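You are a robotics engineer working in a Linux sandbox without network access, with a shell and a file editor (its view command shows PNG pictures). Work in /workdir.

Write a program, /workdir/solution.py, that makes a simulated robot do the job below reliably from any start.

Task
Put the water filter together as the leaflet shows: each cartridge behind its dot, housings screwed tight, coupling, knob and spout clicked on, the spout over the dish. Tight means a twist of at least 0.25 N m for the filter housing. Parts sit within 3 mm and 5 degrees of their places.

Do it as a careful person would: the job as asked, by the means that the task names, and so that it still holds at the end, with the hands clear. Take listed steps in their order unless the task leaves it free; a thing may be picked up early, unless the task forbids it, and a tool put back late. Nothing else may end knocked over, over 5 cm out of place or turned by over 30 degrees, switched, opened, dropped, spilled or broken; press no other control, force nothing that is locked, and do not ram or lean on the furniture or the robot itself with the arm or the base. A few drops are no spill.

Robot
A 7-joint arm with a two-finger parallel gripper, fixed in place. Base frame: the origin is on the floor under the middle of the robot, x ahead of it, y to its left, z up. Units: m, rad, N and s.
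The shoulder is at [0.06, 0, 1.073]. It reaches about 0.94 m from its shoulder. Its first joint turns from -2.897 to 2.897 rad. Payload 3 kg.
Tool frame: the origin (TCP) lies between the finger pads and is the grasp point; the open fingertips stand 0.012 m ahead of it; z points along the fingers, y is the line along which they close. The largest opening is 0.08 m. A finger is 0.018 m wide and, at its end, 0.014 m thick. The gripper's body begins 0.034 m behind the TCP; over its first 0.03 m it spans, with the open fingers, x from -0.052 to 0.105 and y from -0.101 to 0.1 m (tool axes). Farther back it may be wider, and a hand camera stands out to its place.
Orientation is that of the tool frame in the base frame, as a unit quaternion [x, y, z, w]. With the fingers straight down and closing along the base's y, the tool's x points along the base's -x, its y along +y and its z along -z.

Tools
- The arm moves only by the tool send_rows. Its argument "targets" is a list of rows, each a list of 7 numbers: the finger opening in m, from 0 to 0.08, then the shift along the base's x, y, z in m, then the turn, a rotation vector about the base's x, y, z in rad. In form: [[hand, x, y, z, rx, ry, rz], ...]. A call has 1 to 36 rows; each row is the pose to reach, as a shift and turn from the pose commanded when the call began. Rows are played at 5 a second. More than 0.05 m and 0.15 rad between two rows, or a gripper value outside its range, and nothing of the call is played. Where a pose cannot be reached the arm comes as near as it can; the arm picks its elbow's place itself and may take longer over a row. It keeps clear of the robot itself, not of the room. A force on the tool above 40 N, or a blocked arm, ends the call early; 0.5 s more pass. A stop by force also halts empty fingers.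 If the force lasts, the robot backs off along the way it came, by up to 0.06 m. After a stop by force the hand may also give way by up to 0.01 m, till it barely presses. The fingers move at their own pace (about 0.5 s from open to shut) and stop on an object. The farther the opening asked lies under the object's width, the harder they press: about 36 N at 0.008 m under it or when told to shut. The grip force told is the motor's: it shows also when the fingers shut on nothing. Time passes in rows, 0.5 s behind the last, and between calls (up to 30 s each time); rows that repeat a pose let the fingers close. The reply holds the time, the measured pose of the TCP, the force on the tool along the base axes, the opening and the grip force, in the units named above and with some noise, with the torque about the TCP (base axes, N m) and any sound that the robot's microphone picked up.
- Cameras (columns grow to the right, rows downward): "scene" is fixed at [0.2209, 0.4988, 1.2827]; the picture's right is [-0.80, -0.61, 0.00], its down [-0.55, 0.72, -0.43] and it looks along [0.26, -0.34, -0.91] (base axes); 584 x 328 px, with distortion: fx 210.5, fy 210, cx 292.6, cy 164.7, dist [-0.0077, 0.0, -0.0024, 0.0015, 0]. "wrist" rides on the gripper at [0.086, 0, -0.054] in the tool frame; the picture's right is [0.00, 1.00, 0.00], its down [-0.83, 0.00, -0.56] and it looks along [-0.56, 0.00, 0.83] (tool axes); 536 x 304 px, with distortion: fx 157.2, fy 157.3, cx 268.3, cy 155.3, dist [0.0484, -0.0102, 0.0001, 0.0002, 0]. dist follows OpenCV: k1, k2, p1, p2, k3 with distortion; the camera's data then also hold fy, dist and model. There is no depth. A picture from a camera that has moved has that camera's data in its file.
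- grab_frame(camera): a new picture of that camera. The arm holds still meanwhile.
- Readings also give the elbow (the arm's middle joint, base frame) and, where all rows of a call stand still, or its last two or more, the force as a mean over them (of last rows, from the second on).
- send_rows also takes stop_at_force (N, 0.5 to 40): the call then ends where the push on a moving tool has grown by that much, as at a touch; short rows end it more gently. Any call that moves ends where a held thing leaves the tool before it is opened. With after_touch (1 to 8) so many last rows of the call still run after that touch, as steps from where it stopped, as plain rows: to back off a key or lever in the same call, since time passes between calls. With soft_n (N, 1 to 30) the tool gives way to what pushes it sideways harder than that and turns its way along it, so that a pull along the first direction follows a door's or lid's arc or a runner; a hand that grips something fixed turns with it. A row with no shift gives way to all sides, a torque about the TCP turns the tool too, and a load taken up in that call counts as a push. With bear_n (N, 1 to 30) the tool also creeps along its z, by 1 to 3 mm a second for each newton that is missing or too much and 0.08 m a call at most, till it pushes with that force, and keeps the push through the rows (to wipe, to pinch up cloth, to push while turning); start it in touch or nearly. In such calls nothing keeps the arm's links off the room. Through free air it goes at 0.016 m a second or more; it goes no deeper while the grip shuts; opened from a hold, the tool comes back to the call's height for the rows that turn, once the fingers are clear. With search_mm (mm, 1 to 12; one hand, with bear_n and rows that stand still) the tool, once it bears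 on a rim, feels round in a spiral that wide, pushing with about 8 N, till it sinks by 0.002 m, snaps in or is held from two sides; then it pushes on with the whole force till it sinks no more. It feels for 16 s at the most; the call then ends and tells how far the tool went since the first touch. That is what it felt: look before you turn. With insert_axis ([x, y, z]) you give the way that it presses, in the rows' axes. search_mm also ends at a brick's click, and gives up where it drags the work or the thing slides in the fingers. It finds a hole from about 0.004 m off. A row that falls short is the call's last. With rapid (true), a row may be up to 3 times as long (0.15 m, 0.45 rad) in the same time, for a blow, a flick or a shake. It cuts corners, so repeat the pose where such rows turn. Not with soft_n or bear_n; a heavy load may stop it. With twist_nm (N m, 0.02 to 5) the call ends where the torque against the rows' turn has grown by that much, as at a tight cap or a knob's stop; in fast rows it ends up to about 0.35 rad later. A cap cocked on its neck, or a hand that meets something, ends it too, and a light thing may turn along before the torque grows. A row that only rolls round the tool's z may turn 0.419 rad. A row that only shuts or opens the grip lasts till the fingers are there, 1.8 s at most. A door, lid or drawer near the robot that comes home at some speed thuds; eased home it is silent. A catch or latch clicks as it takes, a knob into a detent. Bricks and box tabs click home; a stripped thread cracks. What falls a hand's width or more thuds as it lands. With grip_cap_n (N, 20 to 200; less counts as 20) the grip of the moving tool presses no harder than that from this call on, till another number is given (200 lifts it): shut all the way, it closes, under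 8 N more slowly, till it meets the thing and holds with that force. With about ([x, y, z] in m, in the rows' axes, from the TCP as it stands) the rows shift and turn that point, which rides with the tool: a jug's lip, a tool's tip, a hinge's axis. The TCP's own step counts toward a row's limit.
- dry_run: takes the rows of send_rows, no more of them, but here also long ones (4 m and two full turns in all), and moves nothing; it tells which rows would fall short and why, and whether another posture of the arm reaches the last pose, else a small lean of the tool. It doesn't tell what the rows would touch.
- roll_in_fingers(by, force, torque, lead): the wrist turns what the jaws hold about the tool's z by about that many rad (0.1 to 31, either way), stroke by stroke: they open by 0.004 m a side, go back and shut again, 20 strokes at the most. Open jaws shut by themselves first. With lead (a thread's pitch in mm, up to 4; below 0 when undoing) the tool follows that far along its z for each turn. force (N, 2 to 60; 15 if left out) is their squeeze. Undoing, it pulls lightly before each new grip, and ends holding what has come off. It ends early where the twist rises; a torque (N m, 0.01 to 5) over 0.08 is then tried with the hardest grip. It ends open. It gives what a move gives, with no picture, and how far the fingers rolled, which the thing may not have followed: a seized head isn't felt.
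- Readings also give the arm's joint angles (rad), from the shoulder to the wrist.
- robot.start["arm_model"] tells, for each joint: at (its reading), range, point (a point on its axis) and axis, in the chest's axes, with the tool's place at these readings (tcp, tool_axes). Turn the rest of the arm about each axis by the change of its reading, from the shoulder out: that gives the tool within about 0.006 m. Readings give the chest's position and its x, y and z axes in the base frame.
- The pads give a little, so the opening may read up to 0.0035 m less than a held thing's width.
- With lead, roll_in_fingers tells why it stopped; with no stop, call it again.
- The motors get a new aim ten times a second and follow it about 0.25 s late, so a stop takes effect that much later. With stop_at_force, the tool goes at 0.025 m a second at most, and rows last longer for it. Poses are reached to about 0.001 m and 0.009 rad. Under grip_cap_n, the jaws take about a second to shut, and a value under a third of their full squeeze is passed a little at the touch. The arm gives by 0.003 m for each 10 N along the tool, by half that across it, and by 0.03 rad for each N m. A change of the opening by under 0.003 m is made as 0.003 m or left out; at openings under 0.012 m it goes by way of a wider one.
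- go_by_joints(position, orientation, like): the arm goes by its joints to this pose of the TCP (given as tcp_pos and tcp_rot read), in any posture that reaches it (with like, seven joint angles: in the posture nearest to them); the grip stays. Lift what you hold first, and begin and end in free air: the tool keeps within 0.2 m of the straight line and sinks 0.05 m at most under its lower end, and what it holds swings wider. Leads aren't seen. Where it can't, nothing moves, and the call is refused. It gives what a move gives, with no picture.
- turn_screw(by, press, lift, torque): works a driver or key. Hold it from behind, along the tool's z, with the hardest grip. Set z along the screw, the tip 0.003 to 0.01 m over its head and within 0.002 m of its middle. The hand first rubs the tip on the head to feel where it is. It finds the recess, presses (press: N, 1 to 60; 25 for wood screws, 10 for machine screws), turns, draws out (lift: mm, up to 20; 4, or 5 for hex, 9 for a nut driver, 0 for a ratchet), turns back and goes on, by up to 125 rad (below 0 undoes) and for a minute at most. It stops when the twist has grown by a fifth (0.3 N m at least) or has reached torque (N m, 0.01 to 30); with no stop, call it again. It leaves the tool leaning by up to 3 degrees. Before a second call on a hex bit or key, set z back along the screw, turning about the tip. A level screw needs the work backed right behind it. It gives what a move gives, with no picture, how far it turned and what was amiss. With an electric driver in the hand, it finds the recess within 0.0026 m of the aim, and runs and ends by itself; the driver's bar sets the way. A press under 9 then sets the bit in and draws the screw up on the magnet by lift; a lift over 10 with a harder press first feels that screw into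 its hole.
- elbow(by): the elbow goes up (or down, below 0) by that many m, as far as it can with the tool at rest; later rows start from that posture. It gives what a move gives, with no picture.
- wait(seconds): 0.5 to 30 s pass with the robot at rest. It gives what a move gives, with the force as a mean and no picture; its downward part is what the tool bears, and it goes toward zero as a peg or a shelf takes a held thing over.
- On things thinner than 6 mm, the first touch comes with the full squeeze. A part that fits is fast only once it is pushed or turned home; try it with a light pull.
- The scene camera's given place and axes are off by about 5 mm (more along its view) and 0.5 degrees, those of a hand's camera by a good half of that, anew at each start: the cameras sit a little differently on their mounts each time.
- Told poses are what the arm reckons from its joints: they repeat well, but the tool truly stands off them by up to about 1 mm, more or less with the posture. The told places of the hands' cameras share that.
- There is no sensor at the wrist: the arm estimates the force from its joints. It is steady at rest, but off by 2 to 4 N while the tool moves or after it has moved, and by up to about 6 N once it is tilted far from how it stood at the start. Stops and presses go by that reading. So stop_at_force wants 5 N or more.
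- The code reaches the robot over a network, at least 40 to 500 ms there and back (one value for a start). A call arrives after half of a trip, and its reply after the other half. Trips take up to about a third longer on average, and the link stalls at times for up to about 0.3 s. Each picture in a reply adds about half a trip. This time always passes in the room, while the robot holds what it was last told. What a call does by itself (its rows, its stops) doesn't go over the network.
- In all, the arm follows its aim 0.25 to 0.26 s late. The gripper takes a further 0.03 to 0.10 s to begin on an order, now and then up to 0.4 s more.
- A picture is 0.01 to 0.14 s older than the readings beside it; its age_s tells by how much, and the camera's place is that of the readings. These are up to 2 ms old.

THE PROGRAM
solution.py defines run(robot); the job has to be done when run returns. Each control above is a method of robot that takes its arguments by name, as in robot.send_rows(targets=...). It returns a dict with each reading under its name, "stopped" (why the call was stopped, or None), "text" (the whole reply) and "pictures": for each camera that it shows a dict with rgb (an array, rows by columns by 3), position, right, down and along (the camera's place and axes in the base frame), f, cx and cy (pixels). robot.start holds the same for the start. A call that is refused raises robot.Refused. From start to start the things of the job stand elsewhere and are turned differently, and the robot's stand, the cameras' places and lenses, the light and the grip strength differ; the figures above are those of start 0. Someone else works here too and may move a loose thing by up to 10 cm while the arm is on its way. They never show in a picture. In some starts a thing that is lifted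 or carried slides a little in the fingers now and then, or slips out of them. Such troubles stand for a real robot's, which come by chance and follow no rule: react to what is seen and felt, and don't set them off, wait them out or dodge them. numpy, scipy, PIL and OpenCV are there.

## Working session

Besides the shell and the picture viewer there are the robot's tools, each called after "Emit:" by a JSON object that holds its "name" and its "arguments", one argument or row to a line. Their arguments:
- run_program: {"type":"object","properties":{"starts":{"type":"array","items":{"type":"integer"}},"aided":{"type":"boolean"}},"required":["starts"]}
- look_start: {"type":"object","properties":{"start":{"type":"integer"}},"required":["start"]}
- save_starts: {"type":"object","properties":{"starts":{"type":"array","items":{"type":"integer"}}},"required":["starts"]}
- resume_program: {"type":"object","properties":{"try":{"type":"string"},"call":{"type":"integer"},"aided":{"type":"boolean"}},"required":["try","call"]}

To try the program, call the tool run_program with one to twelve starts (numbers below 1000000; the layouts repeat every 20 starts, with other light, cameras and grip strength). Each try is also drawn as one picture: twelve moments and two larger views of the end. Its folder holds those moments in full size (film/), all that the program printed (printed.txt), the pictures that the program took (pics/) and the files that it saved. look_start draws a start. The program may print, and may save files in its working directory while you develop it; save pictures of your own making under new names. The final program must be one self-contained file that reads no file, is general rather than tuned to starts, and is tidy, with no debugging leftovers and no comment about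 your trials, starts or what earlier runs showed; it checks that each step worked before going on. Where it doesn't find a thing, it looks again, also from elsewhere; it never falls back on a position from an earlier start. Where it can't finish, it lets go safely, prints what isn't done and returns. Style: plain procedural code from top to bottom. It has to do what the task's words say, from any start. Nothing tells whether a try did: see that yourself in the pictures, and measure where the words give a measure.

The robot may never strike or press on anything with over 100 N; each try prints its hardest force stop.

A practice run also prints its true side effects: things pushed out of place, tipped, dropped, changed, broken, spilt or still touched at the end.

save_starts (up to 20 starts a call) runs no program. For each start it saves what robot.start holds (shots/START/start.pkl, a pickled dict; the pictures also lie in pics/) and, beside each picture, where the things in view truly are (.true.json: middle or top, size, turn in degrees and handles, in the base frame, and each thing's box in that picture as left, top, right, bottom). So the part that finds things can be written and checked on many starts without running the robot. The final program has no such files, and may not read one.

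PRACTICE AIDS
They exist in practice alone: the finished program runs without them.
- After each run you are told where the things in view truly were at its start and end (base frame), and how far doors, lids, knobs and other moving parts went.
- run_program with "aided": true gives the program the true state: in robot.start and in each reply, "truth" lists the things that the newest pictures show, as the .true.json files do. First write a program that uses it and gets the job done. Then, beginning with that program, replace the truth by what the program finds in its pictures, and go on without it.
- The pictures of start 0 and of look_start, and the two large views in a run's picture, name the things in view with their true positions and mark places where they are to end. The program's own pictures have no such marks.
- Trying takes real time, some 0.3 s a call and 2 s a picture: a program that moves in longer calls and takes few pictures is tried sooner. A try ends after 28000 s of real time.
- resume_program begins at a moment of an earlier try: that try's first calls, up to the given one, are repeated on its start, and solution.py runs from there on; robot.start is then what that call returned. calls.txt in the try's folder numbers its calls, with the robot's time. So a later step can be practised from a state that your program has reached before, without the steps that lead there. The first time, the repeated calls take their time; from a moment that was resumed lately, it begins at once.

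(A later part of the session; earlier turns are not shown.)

```bash
cd /workdir && sed -n 1,380p src/f_job.py
```

```text
# ---------------------------------------------------------------- taking a part

# For each kind (mm): the height of the grip over its foot, its width there, the opening for taking and for leaving it,
# how high it is held over its seat before it goes in, its top, and the push (N) that seats it.
CARTRIDGE_GRIP = (73, 36, 56, 56, 22, 102, 12)
GRIPS = {"dish": (22, 56, 76, 68, 13, 18, 12), "grille": (16.5, 48, 68, 60, 11, 8, 12), "knob": (19, 32, 52, 46, 21, 24, 30),
         "coupling": (19, 19, 42, 36, 23, 28, 30), "seal": (12, 4, 22, 36, 19.5, 4, 0), "cap": (17.5, 28, 44, 44, 18, 18, 20),
         "housing": (128, 36, 56, 54, 113, 133, 0), "spout": (147, 12, 40, 36, 24, 174, 30),
         "sediment": CARTRIDGE_GRIP, "carbon": CARTRIDGE_GRIP, "ceramic": CARTRIDGE_GRIP}
SEAL_WALL = 0.024
NECK_TOP = 0.017
# How far from its foot a lying part is gripped.
HANDLES = {"dish": 0.012, "grille": 0.008, "knob": 0.012, "coupling": 0.012, "cap": 0.009, "housing": 0.126, "spout": 0.128}
YAWS = np.arange(-12, 12) * math.pi / 12


def grip_of(kind):
    keys = ("height", "width", "take", "leave", "hover", "top")
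    return dict(zip(keys, np.array(GRIPS[kind][:6]) * MM), push=GRIPS[kind][6])


def hidden_share(things, eyes, others):
    """How much of each thing's outline the others hide from the eye that goes with it."""
    shares = []
    for thing, eye in zip(things, eyes):
        points = outline(thing, eye)[0][::4]
        shares.append(np.any([covered(points, eye, other, 1.0) for other in others] + [np.zeros(len(points))], 0).mean())
    return np.array(shares)


def standing_grips(thing):
    """The ways to grip a standing part: the tool's yaw and lean, the TCP's place from the part's foot, and a cost."""
    kind, height, bearing = thing["kind"], grip_of(thing["kind"])["height"], bearing_of(thing["pos"])
    if kind == "spout":
        tip_lean = math.asin(thing["rot"][2, 0])
        return [(yaw_of(thing) + math.pi + spin, lean - tip_lean, height * thing["rot"][:, 2], 4 * abs(spin) + 3 * lean)
                for spin in (0, 0.12, -0.12, 0.25, -0.25) for lean in (0, 0.15, 0.3)]
    if kind == "seal":
        raised = thing["pos"][2] > floor_at(thing["pos"][None])[0] + 0.004
        sides = yaw_of(WORLD["big tray"]) + np.array([1, -1]) * math.pi / 2 if raised else YAWS
        return [(yaw, 0, SEAL_WALL * heading(side) + height * UP, 0.3 * abs(wrap(yaw - bearing)))
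                for side in sides for yaw in (side + math.pi / 2, side - math.pi / 2)]
    return [(bearing + yaw, lean, (height + 0.005 * abs(lean)) * UP, 0.03 * yaw ** 2 + 4 * abs(lean))
            for yaw in YAWS for lean in (0, -0.2, 0.2, -0.4, 0.4, -0.55, -0.7)]


def ways_down(held):
    """The tool's leans at which the held part can be let go so that it comes to stand, or to lie if it was overturned.
    With each go the TCP's height over the floor and a cost."""
    kind, axis = held["kind"], held["rot"][:, 2]
    upright = 0.0 if kind == "seal" else math.atan2(-axis[0], -axis[2])
    leans = np.r_[upright, np.arange(-1.6, 1.01, 0.1)]
    rots, tilts, balls = np.array([tool_down(0, lean) for lean in leans]), np.abs(wrap(leans - upright)), cloud_of(held)
    touch = (balls[:, 3] - rots[:, 2] @ balls[:, :3].T).max(1)
    heights = np.max([touch, depth_of(HAND_BOXES, rots) + 0.009, depth_of(finger_boxes(0.08), rots)], 0)
    if kind in TALL or kind == "seal":
        good = (tilts == 0) & (heights < touch + 0.003)
    elif kind in ("dish", "grille"):
        good = tilts < 1.25
    else:
        good = (tilts < 0.5) | ((tilt_of(held["home"]) > 2.3) & (np.abs(tilts - LYING) < 0.3))
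    costs = 3 * tilts + 100 * (heights - touch) + 0.5 * leans ** 2
    good &= (leans > -1.61) & (leans < 1.01) & (heights < touch + 0.045)
    return sorted(np.c_[leans, heights, costs][good].tolist(), key=lambda way: way[2])[:3]


def fallen_grips(thing):
    """The ways to grip a fallen part so that it can be turned upright between the fingers' line; a seal goes by its high side."""
    kind, axis = thing["kind"], thing["rot"][:, 2]
    facing = math.atan2(axis[1], axis[0])
    if kind == "seal":
        return [(side + across, 0, thing["rot"] @ (SEAL_WALL * unit(heading(side) @ thing["rot"] * [1, 1, 0])) + 0.0115 * UP, abs(spin))
                for spin in (0, 0.3, -0.3, 0.6, -0.6) for side in [facing + math.pi + spin] for across in (LYING, -LYING)]
    handle = place_in(thing, UP * (-0.002 if tilt_of(thing) > 2.3 else HANDLES.get(kind, 0.075)))
    floor, grips = floor_at(handle[None])[0], []
    for yaw in facing + (YAWS[::2] if tilt_of(thing) > 2.9 else np.array([0, math.pi])):
        for lean in (-0.75, -0.63, -0.5, -0.3, -0.15, 0, 0.15, 0.27, 0.35, 0.42):
            rot = tool_down(yaw, lean)
            sunk = floor + depth_of(finger_boxes(0.08), rot[None])[0] + 0.001 - handle[2]
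            tcp = handle - max(0.0, sunk) / math.cos(lean) * rot[:, 2]
            ways = ways_down(dict(make_thing(kind, (thing["pos"] - tcp) @ rot, rot.T @ thing["rot"]), home=thing))
            if ways:
                own = hand_room(tcp[None], rot[None], cloud_of(thing), HAND_BOXES)[0]
                grips.append((yaw, lean, tcp - thing["pos"], ways[0][2] + gap_cost(own + 0.016)))
    if not grips:
        raise Trouble("the part can't be stood up")
    return grips


def plan_take(thing, others):
    """The best way to take a part; the plan's grip is the TCP's place from the part's foot."""
    grip = grip_of(thing["kind"])
    choices = standing_grips(thing) if stands(thing) else fallen_grips(thing)
    rots = np.array([tool_down(yaw, lean) for yaw, lean, _, _ in choices])
    grips = np.array([choice[2] for choice in choices])
    rise = max(0.03, grip["top"] + 0.022 - grip["height"]) if stands(thing) else 0.05
    eyes = thing["pos"] + grips + rise * UP + rots @ CAMERA["at"]
    near = [other for other in others if other["kind"] in GRIPS and np.linalg.norm((other["pos"] - thing["pos"])[:2]) < 0.14]
    dislike = np.array([choice[3] for choice in choices]) + 3 * hidden_share([thing] * len(eyes), eyes, near)
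    plan = plan_visit(thing["pos"] + grips, rots, dislike, rise, grip["take"], np.vstack([cloud_of(other) for other in others]))
    return dict(plan, grip=grips[plan["choice"]], foot=thing["pos"])


def look_beside(robot, name):
    """Look at the spout across its bend, for only that shows how it leans."""
    thing = WORLD[name]
    yaw = min((yaw_of(thing) + side * 1.4 for side in (1, -1)), key=lambda yaw: abs(wrap(yaw - bearing_of(thing["pos"]))))
    view = look_from(robot, place_in(thing, np.array([-0.04, 0, 0.25])) - 0.06 * heading(yaw), yaw)
    track_part([view], name, 0.012)
    return view


def go_to_part(robot, name):
    """Bring the open fingers just over the part, wherever it is by then."""
    for _ in range(6):
        find_lost(robot)
        if name not in WORLD:
            raise Trouble("it is gone")
        beside = [look_beside(robot, name)] if name == "spout" and stands(WORLD[name]) else []
        if "lost" in WORLD[name]:
            continue
        cloud = cloud_without(name)
        plan = plan_take(WORLD[name], others_than(name))
        go_over(robot, plan, cloud_without())
        set_fingers(robot, grip_of(WORLD[name]["kind"])["take"])
        view = look(robot)
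        if well_shown(view, name) and not track_part([view] + beside, name, 0.006):
            continue
        track_around(view, plan["goal"], name)
        if np.linalg.norm(WORLD[name]["pos"] - plan["foot"]) > 0.008 or np.abs(cloud_without(name) - cloud).max() > 0.012:
            continue
        go_down(robot, plan)
        if track_part([look(robot)] + beside, name, 0.008) and np.linalg.norm(WORLD[name]["pos"] - plan["foot"]) < 0.012:
            return plan
    raise Trouble(f"the {name} doesn't stay in view")


def grasp(robot, name):
    plan = go_to_part(robot, name)
    thing = WORLD[name]
    kind, grip = thing["kind"], grip_of(thing["kind"])
    goal = place_in(thing, grip["height"] * UP) if kind == "spout" and stands(thing) else thing["pos"] + plan["grip"]
    for _ in range(2):
        move(robot, np.r_[goal[:2], HAND["pos"][2] - 0.003], plan["rot"], pace=0.008)
    if move(robot, goal, plan["rot"], pace=0.005, rest=2, stop_at_force=10) and HAND["pos"][2] > goal[2] + 0.003:
        thing["lost"] = True
        raise Trouble(f"the fingers met something on the way to the {name}")
    set_fingers(robot, 0.0)
    if not max(0.0022, grip["width"] - 0.004) < HAND["width"] < grip["width"] + 0.0025:
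        set_fingers(robot, grip["take"])
        thing["lost"] = True
        if kind in TALL and not stands(thing) and middle_of(thing)[2] > TABLE + 0.035:
            MISTAKEN.append(middle_of(thing))
        raise Trouble(f"the fingers didn't close on the {name} as they should")
    pos, rot = (thing["pos"] - HAND["pos"]) @ HAND["rot"], HAND["rot"].T @ thing["rot"]
    axis = unit(rot[:, 2] * [1, 0, 1])
    if kind == "seal":
        pos[1] = math.copysign(SEAL_WALL, pos[1]) if stands(thing) else pos[1]
    elif kind == "spout" and stands(thing):
        pos[1], rot = 0.0, np.stack([np.cross([0, -1, 0], axis), [0, -1, 0], axis], 1)
    else:
        pos[1], rot = 0.0, turn(np.cross(rot[:, 2], axis)) @ rot
    HAND["held"] = dict(make_thing(kind, pos, rot), name=name, width=HAND["width"], home=WORLD.pop(name))
    if stands(thing):
        measure_grip(look(robot))


def take(robot, name):
    """Get the part upright into the fingers; one that has fallen over is stood up first."""
    for _ in range(5):
        if not HAND["held"]:
            grasp(robot, name)
            home = HAND["held"]["home"]
            way = (HAND["rot"] @ HAND["held"]["rot"])[:, 2] if stands(home) else UP
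            glide(robot, way * (0.025 if name == "spout" else 0.012), pace=0.005, rest=0)
        if stands(HAND["held"]["home"]):
            return
        set_down(robot)
    raise Trouble(f"the {name} won't stand")


def free_spots(held):
    """Places on and behind the trays where the held part has room to stand, each with the cost of taking it from there."""
    if held["kind"] == "spout":
        return [(place_in(WORLD["small tray"], np.array(LAYOUT["small tray"]["spout"]) * MM) + TRAY_FLOOR * UP, 0.0)]
    spots = [place_in(WORLD[tray], np.array(local) * MM) for tray in LAYOUT for local in LAYOUT[tray].values() if not local[2]]
    spots += [place_in(WORLD["big tray"], np.array([0.19, y, 0])) for y in (-0.08, 0, 0.08)] + [middle_of(held["home"])]
    cloud, radius = cloud_without(), max(tube[4] for tube in SHAPES[held["kind"]]["tubes"] + SHAPES[held["kind"]].get("glass", []))
    free = []
    for spot, floor in zip(spots, floor_at(np.array(spots))):
        if np.linalg.norm(cloud[:, :2] - spot[:2], axis=1).min() > radius * MM + 0.012 and np.linalg.norm(spot[:2]) < 0.85:
            thing = make_thing(held["kind"], np.r_[spot[:2], floor])
            free.append((thing["pos"], plan_take(thing, others_than())["cost"] + 0.5 * (floor == TABLE)))
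    if not free:
        raise Trouble("there is no room to set it down")
    return sorted(free, key=lambda match: match[1])[:8]


def plan_set_down(held, cloud):
    choices = []
    for spot, cost in free_spots(held):
        for lean, height, more in ways_down(held):
            for rot in (tool_down(yaw, lean) for yaw in YAWS):
                choices.append(((spot - rot @ held["pos"]) * [1, 1, 0] + (spot[2] + height) * UP, rot, cost + more))
    if not choices:
        raise Trouble("it can't be set down as it is held")
    goals, rots, dislike = (np.array(column) for column in zip(*choices))
    return plan_visit(goals, rots, dislike, 0.05, grip_of(held["kind"])["take"], cloud, held)


def set_down(robot):
    """Stand the held part up in a free place, or the spout in its holder, and let go."""
    held = HAND["held"]
    kind, cloud = held["kind"], cloud_without()
    go_clear(robot)
    if kind in TALL:
        measure_held(look(robot))
    plan = plan_set_down(held, cloud)
    debug("SET DOWN", plan["goal"], round(plan["rot"][2, 2], 2))
    foot = plan["goal"] + plan["rot"] @ held["pos"]
    go_over(robot, plan, cloud)
    go_down(robot, plan)
    if kind in TALL:
        for _ in range(2):
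            measure_held(look(robot))
            rot = turn(np.cross((HAND["rot"] @ held["rot"])[:, 2], UP)) @ HAND["rot"]
            settle(robot, foot + 0.022 * UP - rot @ held["pos"], rot)
        touch_down(robot, 0.022)
        if kind == "spout" and (HAND["pos"] + HAND["rot"] @ held["pos"] - foot)[2] > 0.008:
            play(robot, np.zeros((30, 6)), bear_n=8, search_mm=7, insert_axis=[0, 0, -1])
    else:
        move(robot, plan["goal"], plan["rot"], pace=0.004, rest=2, stop_at_force=10)
    debug("letting go", np.round((HAND["pos"] + HAND["rot"] @ held["pos"] - foot) * 1e3, 1))
    let_go(robot)


def let_go(robot):
    """Open the fingers and draw them away; the part has to be looked for again."""
    held, HAND["held"] = HAND["held"], None
    WORLD[held["name"]] = dict(held_in_world(held, HAND["pos"], HAND["rot"]), lost=True)
    set_fingers(robot, HAND["width"] + 0.0045)
    set_fingers(robot, grip_of(held["kind"])["take"])
    if held["kind"] == "spout":
        glide(robot, -0.045 * HAND["rot"][:, 2], pace=0.008)
    go_clear(robot)


def swivel_spout(robot):
    """Turn the spout in its holder, so that it no longer reaches over the parts on its tray."""
    grasp(robot, "spout")
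    held = HAND["held"]
    foot, facing = held_in_world(held, HAND["pos"], HAND["rot"])["pos"], yaw_of(held["home"])
    for spin, lean in ((0, 0), (-1.4, 0), (-2.8, 0), (-2.8, SPOUT_LEAN)):
        rot = turn(UP * (facing + spin)) @ turn([0, -lean, 0]) @ held["rot"].T
        move(robot, foot - rot @ held["pos"], rot, pace=0.004)
    HAND["held"], WORLD["spout"] = None, held_in_world(held, HAND["pos"], HAND["rot"])
    set_fingers(robot, HAND["width"] + 0.0045)
    set_fingers(robot, grip_of("spout")["leave"])
    glide(robot, UP * 0.047, pace=0.008, rest=2)
    track_part([look(robot)], "spout", 0.008)


def keep_held(view, thing):
    HAND["held"].update(pos=(thing["pos"] - view["tcp"]) @ view["tool"], rot=view["tool"].T @ thing["rot"])


def held_in_view(view):
    """The held part, to be told by its edges alone; what may hide it; and axes across the pads, between them and up the part."""
    held = HAND["held"]
    thing = held_in_world(held, view["tcp"], view["tool"])
    if held["kind"] != "seal":
        thing = dict(thing, kind="held", shape=shape_of(held))
    others = [WORLD["base"]] + [WORLD[name] for name in FITTED if held["kind"] != "housing"]
    between, up = view["tool"][:, 1], thing["rot"][:, 2]
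    return thing, others, np.stack([unit(np.cross(between, up)), between, up], 1)


def measure_grip(view):
    """Measure where the fingers have the part while it still stands, so that its height is known."""
    before, others, axes = held_in_view(view)
    spin = {"spout": (0.003, 0.03, 0), "seal": (0.01, 0.01, 0)}.get(HAND["held"]["kind"], (0, 0, 0))
    thing, share = fit_thing([view], before, others, freedom((0.003, 0.001, 0), spin, axes), pivot=view["tcp"])
    debug("grip", np.round((thing["pos"] - before["pos"]) @ view["tool"] * 1e3, 1), np.round(turn_of(thing["rot"] @ before["rot"].T) @ view["tool"], 3), round(share, 2), round(likeness([view], thing, others), 2), held_truth(view, thing))
    keep_held(view, thing)


def measure_held(view):
    """See whether the held part has slid along the fingers or, failing that, swung between them."""
    before, others, axes = held_in_view(view)
    long = grip_of(HAND["held"]["kind"])["top"] > 0.05
    slides = np.outer(np.arange(-0.012, 0.0085, 0.0005), axes[:, 2])
    scores = shift_scores([view], before, others, slides) * (1 - 8 * np.linalg.norm(slides, axis=1))
    thing, share = fit_thing([view], dict(before, pos=before["pos"] + slides[scores.argmax()]), others,
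                             freedom((0, 0.0005, 0.002), (0.003 * long, 0.01 * long, 0), axes), pivot=view["tcp"])
    if HAND["held"]["kind"] == "seal":
        thing, share = fit_thing([view], before, others, freedom((0.0003, 0.0005, 0.002), (0.02, 0.01, 0), axes), pivot=view["tcp"])
    score = likeness([view], thing, others)
    shifts = square(0.008, 0.001) @ axes[:, [0, 2, 1]].T
    best = (0.0, None)
    for angle in np.arange(-0.3, 0.31, 0.025 if long else 0.075):
        swing = turn(angle * axes[:, 1])
        guess = dict(before, pos=view["tcp"] + swing @ (before["pos"] - view["tcp"]), rot=swing @ before["rot"])
        scores = shift_scores([view], guess, others, shifts)
        if scores.max() > best[0]:
            best = (scores.max(), dict(guess, pos=guess["pos"] + shifts[scores.argmax()]))
    swung, _ = fit_thing([view], best[1], others, freedom((0.001, 0.0005, 0.002), (0.005, 0.05, 0), axes), pivot=view["tcp"])
    other = likeness([view], swung, others)
    if other > max(1.2 * score, 0.42):
        thing = swung
    debug("held", np.round((thing["pos"] - before["pos"]) @ view["tool"] * 1e3, 1), np.round(turn_of(thing["rot"] @ before["rot"].T) @ view["tool"], 3), round(share, 2), round(score, 2), round(other, 2), held_truth(view, thing))
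    keep_held(view, thing)


# ---------------------------------------------------------------- fitting a part

def plan_put(local, cloud):
    """The best way to bring the held part, upright, to its seat on the base."""
    held, base = HAND["held"], WORLD["base"]
    grip = grip_of(held["kind"])
    upright = base["rot"] @ held["rot"].T
    facing = wrap(math.atan2(-upright[0, 1], upright[1, 1]) - yaw_of(base))
    spins = np.zeros(1) if held["kind"] == "spout" else YAWS - facing
    rots = turn(np.outer(spins, UP)) @ upright
    goals = place_in(base, local) - rots @ held["pos"]
    stop = NECK_TOP * (held["kind"] == "seal")
    return plan_visit(goals + stop * UP, rots, 0.4 * wrap(spins + facing) ** 2 * (len(spins) > 1), grip["hover"] - stop, grip["leave"], cloud, held)


def seat_in_view(view, local):
    """Where the held part's foot is to end. A cap goes by its cartridge and the grille by the dish, for these have play."""
    kind = HAND["held"]["kind"]
    bearers = {"cap": CARTRIDGES, "grille": ("dish",)}.get(kind, ())
    for name in bearers:
        if name in FITTED and FITTED[name][1] == local[1]:
            lean = 0.02 * (kind == "cap")
            bearer, _ = fit_thing([view], WORLD[name], hiders(view, name), freedom((0.001, 0.001, 0), (lean, lean, 0)))
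            debug("bearer", np.round((place_in(bearer, local - FITTED[name]) - place_in(WORLD["base"], local)) * 1e3, 1))
            return place_in(bearer, local - FITTED[name])
    return place_in(WORLD["base"], local)


def line_up(robot, local, height, slack=0.0012):
    """Bring the held part upright over its seat, height above it, by what the camera shows of both."""
    for attempt in range(7):
        view = look(robot)
        measure_held(view)
        if track_base(view, 0.004) > 0.02:
            raise Trouble("the base was moved")
        seat = seat_in_view(view, local)
        held = HAND["held"]
        thing = held_in_world(held, view["tcp"], view["tool"])
        righting = np.cross(thing["rot"][:, 2], UP)
        if held["kind"] == "spout":
            righting = righting + UP * wrap(yaw_of(WORLD["base"]) - yaw_of(thing))
        rot = turn(righting) @ view["tool"]
        goal = seat + height * UP - rot @ held["pos"]
        miss = np.linalg.norm((seat - thing["pos"])[:2])
        debug("miss", np.round((seat - thing["pos"]) * 1e3, 1), np.round(righting, 3))
        goal, rot = goal + HAND["pos"] - view["tcp"], rot @ view["tool"].T @ HAND["rot"]
        if miss < slack * (1 + 0.12 * attempt) and np.linalg.norm(righting) < 0.015 + 0.003 * attempt and abs(goal[2] - HAND["pos"][2]) < 2 * slack:
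            for below in () if held["kind"] == "seal" else (0.0015, 0.003):
                move(robot, goal - below * UP, rot, pace=0.003)
            return
        settle(robot, goal, rot)
    raise Trouble("the part doesn't line up with its seat")


def gap_to(local):
    """How far the held part's foot is above its seat."""
    return (HAND["pos"] + HAND["rot"] @ HAND["held"]["pos"] - place_in(WORLD["base"], local))[2]


def clicked():
    return "snap" in HAND["text"] or "click" in HAND["text"]


def touch_down(robot, depth):
    """Go down slowly till the push has grown by 10 N, at most by depth and what the arm gives. Tells of a click."""
```

```bash
cd /workdir && sed -n 381,720p src/f_job.py; cat src/z_dev.py; cat exp_drop.py
```

```text
    glide(robot, -UP * (depth + 0.006), pace=0.003, rest=2, stop_at_force=10)
    return clicked()


def push_home(robot, force):
    """From a light touch, push harder step by step, till a click or up to force, and ease off. Tells of a click."""
    start, light, aim = HAND["pos"][2], HAND["force"][2], 0.0
    heard = False
    while aim < 0.03 and not heard and HAND["force"][2] - light < force - 2:
        step = 0.003 if HAND["force"][2] - light < force - 20 else 0.0013
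        if glide(robot, -UP * step, pace=0.0013, rest=2, stop_at_force=40):
            return clicked()
        aim += step
        heard = clicked()
    glide(robot, UP * (aim - start + HAND["pos"][2]), pace=0.003, rest=2)
    return heard


def insert(robot, local):
    """Lower the held part into its seat; tells of a click."""
    kind = HAND["held"]["kind"]
    grip = grip_of(kind)
    rim = {"housing": 0.0135}.get(kind, 0.0095 if grip["push"] > 15 else 0.0029)
    for attempt in range(3):
        line_up(robot, local, 0.026 if kind == "housing" else grip["hover"])
        heard = touch_down(robot, gap_to(local))
        debug("gap", gap_to(local) * 1e3)
        if gap_to(local) > rim and attempt and kind not in CARTRIDGES + ("seal",):
            play(robot, np.zeros((30, 6)), bear_n=10, search_mm=3)
            debug("gap after search", gap_to(local) * 1e3)
        if rim < gap_to(local) < 0.015 and kind in CARTRIDGES:
            push_home(robot, 28)
            debug("gap after pushing on", gap_to(local) * 1e3)
            if gap_to(local) < 0.007:
                return False
        if gap_to(local) < rim:
            if grip["push"] > 15 and not heard:
                heard = push_home(robot, grip["push"])
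                debug("gap after push", gap_to(local) * 1e3, heard)
            if heard or kind != "spout":
                return heard
        glide(robot, UP * max(0.005, min(0.026, grip["hover"]) - gap_to(local)), pace=0.004, rest=2)
    raise Trouble("the part doesn't go into its seat")


def leave(robot, local):
    """Open the fingers and draw them up past the part."""
    held, HAND["held"] = HAND["held"], None
    grip = grip_of(held["kind"])
    WORLD[held["name"]] = make_thing(held["kind"], place_in(WORLD["base"], local), WORLD["base"]["rot"])
    if held["kind"] == "seal":
        set_fingers(robot, HAND["width"] + 0.0033)
        set_fingers(robot, HAND["width"] + 0.004)
    else:
        set_fingers(robot, HAND["width"] + 0.0045)
        glide(robot, UP * (0.002 if grip["top"] > 0.05 else 0.008), pace=0.002)
    set_fingers(robot, grip["leave"])
    glide(robot, UP * max(0.02, grip["top"] + 0.02 - grip["height"]), pace=0.006, rest=2)


def seat_of(name, local):
    return make_thing(WORLD[name]["kind"], place_in(WORLD["base"], local), WORLD["base"]["rot"])


def seal_on_neck(view, seat, others):
    """The pose, level or cocked, in which a seal on its neck explains the most of the red in the view."""
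    def red_shown(thing):
        spots = place_in(thing, circle(0.0249, 48) + 0.002 * UP)
        return (sample(view["tints"]["red"], project(view, spots[unhidden(view, spots, others)])) - 0.6).sum()

    guesses = [dict(seat, pos=seat["pos"] + 0.012 * tilt ** 2 * heading(way) + height * UP, rot=turn(tilt * heading(way + math.pi / 2)))
               for tilt in (0, 0.14, 0.28, 0.41) for way in (YAWS[::2] if tilt else [0])
               for height in np.arange(0.025 * tilt, 0.022 - 0.022 * tilt, 0.0015)]
    moves = freedom((0.001, 0.001, 0.002), (0.02, 0.02, 0))
    fits = [fit_thing([view], guess, others, moves)[0] for guess in sorted(guesses, key=red_shown)[-6:] + [seat]]
    return max(fits, key=lambda thing: red_shown(thing) * likeness([view], thing, others))


def find_on_seat(robot, name, local):
    """How far off its seat a picture shows the part, and how tilted; a part that isn't there at all is lost."""
    view = look(robot)
    track_base(view, 0.004, name)
    others, seat = hiders(view, name), seat_of(name, local)
    if seat["kind"] == "seal":
        thing = seal_on_neck(view, seat, others)
    elif seat["kind"] == "cap":
        thing, _ = locate([view], seat, others, 0.012)
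    else:
        lifts = np.outer(np.arange(-0.002, 0.022, 0.0005), UP)
        thing = dict(seat, pos=seat["pos"] + lifts[shift_scores([view], seat, others, lifts).argmax()])
        thing, _ = fit_thing([view], thing, others, freedom((0.0003, 0.0003, 0.005)))
    score = likeness([view], thing, others)
    debug("over seat", name, np.round((thing["pos"] - seat["pos"]) * 1e3, 1), round(math.degrees(math.acos(min(1, thing["rot"][2, 2])))), round(score, 2))
    if not seen(thing, 1.15 * score):
        WORLD[name]["lost"] = True
        raise Trouble(f"the {name} isn't on its seat")
    WORLD[name] = thing
    return thing["pos"] - seat["pos"], math.acos(min(1.0, thing["rot"][2, 2]))


def hover_over(robot, name, goal, yaw, opening):
    """Bring the fingers 0.03 m over the goal, turned as near to yaw, or its opposite, as there is room for."""
    cloud = cloud_without(name, "base")
    now = math.atan2(-HAND["rot"][0, 1], HAND["rot"][1, 1])
    rots = np.array([tool_down(yaw + spin) for spin in YAWS])
    plan = plan_visit(np.tile(goal, (len(rots), 1)), rots, 2 * np.abs(np.sin(YAWS)) + 0.2 * np.abs(wrap(yaw + YAWS - now)), 0.03, opening, cloud)
    if abs(wrap(yaw + YAWS[plan["choice"]] - now)) > 0.05 or np.linalg.norm(plan["hover"] - HAND["pos"]) > 0.05:
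        go_over(robot, plan, cloud_without())
        go_down(robot, plan)
    set_fingers(robot, opening)
    settle(robot, plan["hover"], plan["rot"])
    return plan


def press(robot, name, local, spin=0.0):
    """Push a part home with the fingertips; gives how high it then stands over its seat."""
    kind = WORLD[name]["kind"]
    opening = {"seal": 0.034, "dish": 0.04}.get(kind, 0.0)
    goal = place_in(WORLD["base"], local + (grip_of(kind)["top"] + FINGERTIP) * UP)
    tipped = WORLD[name]["rot"][:2, 2]
    yaw = math.atan2(-HAND["rot"][0, 1], HAND["rot"][1, 1]) + spin
    plan = hover_over(robot, name, goal, math.atan2(tipped[0], -tipped[1]) if np.linalg.norm(tipped) > 0.07 else yaw, opening)
    if kind == "seal":
        touch_down(robot, 0.02)
        debug("rim", (HAND["pos"][2] - goal[2]) * 1e3 + 4)
        glide(robot, -UP * 0.002, pace=0.001, rest=2)
        set_fingers(robot, 0.048)
    if not touch_down(robot, HAND["pos"][2] - goal[2]) and kind != "housing":
        push_home(robot, 32 if kind in ("seal", "knob", "coupling") or HAND["pos"][2] > goal[2] + 0.0015 else 10)
    gap = HAND["pos"][2] - goal[2]
    debug("pressed", name, gap * 1e3)
    move(robot, plan["hover"], pace=0.008, rest=2)
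    set_fingers(robot, 0.06)
    return gap


def straighten(robot, name, local, lean):
    """Push a cap, and the leaning cartridge under it, upright between the fingers."""
    grip = grip_of("cap")
    goal = place_in(WORLD["base"], local + grip["height"] * UP)
    plan = hover_over(robot, name, goal, math.atan2(lean[1], lean[0]) + math.pi / 2, 0.06)
    move(robot, goal, plan["rot"], pace=0.004, rest=2, stop_at_force=10)
    set_fingers(robot, grip["width"] + 0.0008)
    set_fingers(robot, 0.06)
    move(robot, plan["hover"], pace=0.008, rest=2)


def check_seat(robot, name, local, heard):
    """See that the part sits in its place, and help it there where it doesn't."""
    kind = WORLD[name]["kind"]
    if kind == "spout":
        return
    if kind == "housing":
        if press(robot, name, local) > 0.002:
            raise Trouble(f"the {name} isn't down on its seal")
        return
    for attempt in range(5):
        off, tilt = find_on_seat(robot, name, local)
        if np.linalg.norm(off) < 0.0018 and tilt < 0.06 and (heard or attempt or kind not in ("knob", "coupling", "seal")):
            return
        if kind == "cap" and attempt:
            straighten(robot, name, local, off)
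        elif press(robot, name, local, (attempt > 0) * math.pi / 2) < 0.001 and attempt > 1:
            return
    raise Trouble(f"the {name} doesn't sit in its place")


def grip_crown(robot, name, local):
    """Bring the open fingers, upright, round the crown of a housing that stands on its neck."""
    goal = place_in(WORLD["base"], local + (grip_of("housing")["height"] + 0.005) * UP)
    hover_over(robot, name, goal, bearing_of(goal), grip_of("housing")["leave"])
    move(robot, goal, pace=0.005, rest=2, stop_at_force=10)


def screw_on(robot, name, local):
    """Turn the housing between the fingers down its thread till it is tight, and feel that it is."""
    for call in range(4):
        if call:
            track_base(look(robot), 0.004, name)
            nominal = place_in(WORLD["base"], local + grip_of("housing")["height"] * UP)
            move(robot, np.r_[nominal[:2], min(HAND["pos"][2], nominal[2] + 0.006)], pace=0.003, rest=2)
        note(robot.roll_in_fingers(by=20, force=25, torque=0.42, lead=3), may_stop=True)
        HAND["opening"] = HAND["width"]
        debug("screwed", (HAND["pos"] - place_in(WORLD["base"], local + grip_of("housing")["height"] * UP)) * 1e3)
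        if "rose" in HAND["text"]:
            set_fingers(robot, 0.0)
            rest = HAND["torque"][2]
            tight = play(robot, np.outer(np.linspace(0.01, 0.25, 25), [0, 0, 0, 0, 0, -1]), twist_nm=0.33)
            debug("twist", HAND["torque"][2] - rest, tight)
            set_fingers(robot, grip_of("housing")["leave"])
            if tight:
                glide(robot, UP * 0.03, pace=0.006, rest=2)
                return
    raise Trouble("the housing doesn't get tight")


def screw_on_again(robot, name, local):
    """Undo a housing that stands on its neck till it is free of its thread, and screw it on anew."""
    grip_crown(robot, name, local)
    note(robot.roll_in_fingers(by=-18, force=40, lead=-3), may_stop=True)
    set_fingers(robot, grip_of("housing")["leave"])
    glide(robot, UP * 0.03, pace=0.006, rest=2)
    track_base(look(robot), 0.004, name)
    grip_crown(robot, name, local)
    screw_on(robot, name, local)


def put(robot, local):
    """Put the held part in at this place on the base; tells of a click."""
    name, kind = HAND["held"]["name"], HAND["held"]["kind"]
    for _ in range(4):
        cloud = cloud_without()
        plan = plan_put(local, cloud)
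        go_over(robot, plan, cloud)
        view = look(robot)
        measure_held(view)
        moved = track_base(view, 0.008)
        track_around(view, plan["goal"])
        if moved < 0.01 and np.abs(cloud_without() - cloud).max() < 0.012:
            break
    go_down(robot, plan)
    if kind == "housing":
        line_up(robot, local, grip_of(kind)["hover"])
        if glide(robot, -UP * (gap_to(local) - 0.026), pace=0.006, rest=2, stop_at_force=10):
            raise Trouble("the housing doesn't pass over its cartridge")
    heard = line_up(robot, local, grip_of(kind)["hover"], 0.0006) if kind == "seal" else insert(robot, local)
    if kind == "housing" and HAND["rot"][2, 2] < -0.998:
        HAND["held"], WORLD[name] = None, make_thing(kind, place_in(WORLD["base"], local))
    else:
        leave(robot, local)
        if kind == "housing":
            grip_crown(robot, name, local)
    if kind == "housing":
        screw_on(robot, name, local)
    return heard


def on_seat(name, local):
    """Whether a loose part is in or on its seat, so that it only has to be pushed or screwed home."""
    if name not in WORLD or name == "spout":
        return False
    off = WORLD[name]["pos"] - place_in(WORLD["base"], local)
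    return np.linalg.norm(off[:2]) < 0.007 and abs(off[2]) < 0.024 and tilt_of(WORLD[name]) < (0.45 if "seal" in name else 0.1)


def fit_part(robot, name, local):
    """Fit a part at this place on the base and see that it sits there; after trouble, go on from how things then are."""
    nudged = False
    for attempt in range(6):
        debug("=====", name)
        try:
            if HAND["held"] and (attempt == 3 or HAND["held"]["name"] != name):
                set_down(robot)
            if not HAND["held"]:
                find_lost(robot)
                if name not in WORLD:
                    return
            heard = False
            if "housing" in name and on_seat(name, local):
                screw_on_again(robot, name, local)
            elif on_seat(name, local) and not nudged:
                nudged = True
            else:
                nudged = False
                take(robot, name)
                heard = put(robot, local)
            check_seat(robot, name, local, heard)
            FITTED[name] = local
            set_base(WORLD["base"])
            return
        except (Trouble, robot.Refused) as trouble:
            print(f"{name}: {trouble}")
            debug("TROUBLE", trouble)


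def get_to_know(robot):
    """Find all the things and read the dots; gives the steps in the leaflet's order, each a part and its place on the base."""
    WORLD.clear()
    far_views = survey(robot)
    necks = read_dots(study_base(robot, far_views))
    study_tray(robot, "big tray", far_views)
    study_tray(robot, "small tray", far_views)
    steps = [("dish", SEAT), ("knob", STEM), ("coupling", NIPPLE), ("grille", SEAT + 0.014 * UP)]
    steps += [(f"seal {i + 1}", neck) for i, neck in enumerate(NECKS)]
    steps += [(name, NECKS[necks[name]]) for name in CARTRIDGES]
    steps += [(f"cap {i + 1}", neck + 0.092 * UP) for i, neck in enumerate(NECKS)]
    steps += [(f"housing {i + 1}", neck + 0.0035 * UP) for i, neck in enumerate(NECKS[::-1])]
    return steps + [("spout", SOCKET)]


def make_room(robot):
    """Where the spout is in the way of the hand, turn it aside."""
    if max(plan_take(WORLD[name], others_than(name, "dish", "grille"))["cost"] for name in ("dish", "cap 1", "cap 2")) > 2:
        debug("===== swivel")
        swivel_spout(robot)


def put_down(robot):
    """Bring what is still in the fingers down where it is, till it touches, and let go."""
    if HAND["held"]:
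        touch_down(robot, lowest_of(held_in_world(HAND["held"], HAND["pos"], HAND["rot"])) - TABLE)
        let_go(robot)


def try_to(action, robot, tries):
    for _ in range(tries):
        try:
            return action(robot)
        except (Trouble, robot.Refused) as trouble:
            print(f"Trouble: {trouble}")
            debug("TROUBLE", trouble)


def run(robot):
    robot = Spy(robot)
    learn_arm(robot.start)
    learn_camera(robot.start)
    note(robot.start)
    HAND["opening"] = 0.08
    steps = try_to(get_to_know, robot, 3)
    if not steps:
        print("Nothing is done: the things weren't found.")
        return
    steps = dev_steps(steps, robot)
    try_to(make_room, robot, 1)
    for i, (name, local) in enumerate(steps):
        if all(other in FITTED for other, place in steps[:i] if np.allclose(place[:2], local[:2])):
            fit_part(robot, name, local)
    if HAND["held"]:
        try_to(set_down, robot, 1)
    try_to(put_down, robot, 2)
    try_to(go_clear, robot, 2)
    missing = [name for name, _ in steps if name not in FITTED]
    print("Not done: " + ", ".join(missing) if missing else "The water filter is put together.")


import pickle, time
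DEV = {"n": 0, "truth": None, "t0": time.time(), "halt": 0}
def fmt(x):
    if isinstance(x, np.ndarray): return str(np.round(x, 4).tolist())
    if isinstance(x, (float, np.floating)): return "%.4g" % x
    return str(x)
LOG = open("log.txt", "w", buffering=1)
def debug(*a): print("   ", *[fmt(x) for x in a], file=LOG)
KNOWN = ("clock", "tcp_", "wrist_force", "torque", "width", "gripper_force", "joint", "elbow", "chest")
class Spy:
    def __init__(s, robot): s.r = robot; s.start = robot.start; s.Refused = robot.Refused; s.calls = 0; DEV["truth"] = robot.start.get("truth")
    def __getattr__(s, name):
        def call(**kw):
            r = getattr(s.r, name)(**kw); s.calls += 1
            if r.get("truth"): DEV["truth"] = r["truth"]
            if name == "grab_frame":
                p = dict(r["pictures"][kw["camera"]]); p["rgb"] = cv2.imencode(".png", p["rgb"])[1]
                pickle.dump(dict(p=p, width=HAND.get("width"), world=WORLD, fitted=FITTED, err=CAMERA["error"], held=HAND.get("held"), truth=r.get("truth"), at=CAMERA["at"], axes=CAMERA["axes"]), open("p%04d.pkl" % s.calls, "wb"))
                print("#%d look" % s.calls, file=LOG)
            elif "tcp_pos" in r:
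                extra = " | ".join(l for l in r["text"].split("\n") if not l.startswith(KNOWN))
                print("#%d %s %s t%.0f p%s F%s T%s w%s q%s %s" % (s.calls, name[:5], {k: v for k, v in kw.items() if k not in ("targets", "position", "orientation", "like")} or "", r["clock"], r["tcp_pos"], r["wrist_force"], r["torque"], r["width"], np.round(r["joint angles"], 1).tolist() if name != "send_rows" else "", extra), file=LOG)
                if DEV.get("strict") and "passed its limit" in r["text"]: raise SystemExit("hard stop")
            return r
        return call
NAMES = {"water filter base": "base", "housing seal": "seal", "sediment cartridge": "sediment", "carbon cartridge": "carbon", "ceramic cartridge": "ceramic", "cartridge cap": "cap", "drip dish": "dish", "drip grille": "grille", "filter housing": "housing", "inlet coupling": "coupling"}
BASES = [[0.464, 0.142], [0.49, 0.143], [0.551, 0.141], [0.396, 0.464], [0.505, 0.289], [0.429, 0.139], [0.584, 0.148], [0.404, 0.243], [0.421, 0.429], [0.579, 0.298], [0.451, 0.155], [0.436, 0.255], [0.601, 0.207], [0.501, 0.308], [0.547, 0.14], [0.565, 0.154], [0.502, 0.143], [0.516, 0.255], [0.457, 0.159], [0.401, 0.295]]
def held_truth(view, thing):
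    kind = HAND["held"]["kind"]
    ts = [t for t in DEV["truth"] or [] if NAMES.get(t["name"], t["name"].split()[-1]) == kind]
    if not ts or kind == "spout": return ""
    mid = place_in(thing, UP * grip_of(kind)["top"] / 2)
    t = min(ts, key=lambda t: np.linalg.norm(t["centre"] - mid))
    return "T" + str(np.round((t["centre"] - mid) @ view["tool"] * 1e3, 1).tolist()).replace(" ", "") + str(t["tilt"])
def lost_truth(name):
    kind = name.split()[0]
    known = [middle_of(o) for o in others_than(name) if o["kind"] == kind]
    return [(t["centre"], t["tilt"]) for t in DEV["truth"] or [] if NAMES.get(t["name"], "") == kind and all(np.linalg.norm(t["centre"] - k) > 0.015 for k in known)]
def seal_truth(tag, local):
    seat = place_in(WORLD["base"], local)
    debug(tag, [(np.round((t["centre"] - seat) * 1e3 - [0, 0, 2], 0).tolist(), t["tilt"]) for t in DEV["truth"] or [] if "seal" in t["name"] and np.linalg.norm(t["centre"] - seat) < 0.04])
def dev_steps(steps, robot):
    layout = int(np.linalg.norm(np.array(BASES) - place_in(WORLD["base"], np.array([-0.0325, -0.013, 0]))[:2], axis=1).argmin())
    want = SUBSET.get(layout)
    debug("layout", layout, want)
    DEV["layout"] = layout
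    if want is None: return steps
    if isinstance(want, int): return [(n, l) for n, l in steps if l[1] == NECKS[want][1] or n == "spout"]
    return [(n, l) for n, l in steps if n.split()[0] in want]
SUBSET = {}

SUBSET.update({0: ("knob", "coupling"), 1: ("seal",), 2: CARTRIDGES, 4: ("housing",), 5: ("spout",), 6: ("dish", "grille", "spout"), 12: 1, 14: CARTRIDGES, 16: ("housing",), 15: ("spout", "knob")})
DROPS = {0: ["knob", "knob", "coupling", "coupling"], 1: ["seal 1", "seal 2", "seal 3"], 2: list(CARTRIDGES), 4: ["housing 1", "housing 3"], 5: ["spout", "spout"],
         6: ["dish", "grille", "spout"], 12: ["cap 2", "cap 2"], 14: list(CARTRIDGES), 16: ["housing 2", "housing 3"], 15: ["knob", "spout"]}
RNG = []
real_put = put
def put(robot, local):
    name, drops = HAND["held"]["name"], DROPS.get(DEV["layout"], [])
    if name not in drops:
        return real_put(robot, local)
    drops.remove(name)
    if not RNG: RNG.append(np.random.default_rng(DEV["layout"] + 100))
    rng = RNG[0]
    go_clear(robot)
    way = (place_in(WORLD["base"], local) - HAND["pos"]) * [1, 1, 0]; part = rng.choice([0.1, 0.25, 0.45]); n = max(2, int(np.linalg.norm(way) * part / 0.025))
    rows = [[0.0, *(way * part * (i + 1) / n).tolist(), 0, 0, 0] for i in range(n)]
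    rows += [[0.08, *(way * part * (n + 1 + (i > 0)) / n).tolist(), 0, 0, 0] for i in range(5)]
    held, HAND["held"], HAND["opening"] = HAND["held"], None, 0.08
    note(robot.send_rows(targets=rows))
    thing = held_in_world(held, HAND["pos"], HAND["rot"])
    WORLD[name] = dict(thing, pos=np.r_[thing["pos"][:2], TABLE], lost=True)
    raise Trouble("DROPPED on purpose")
```

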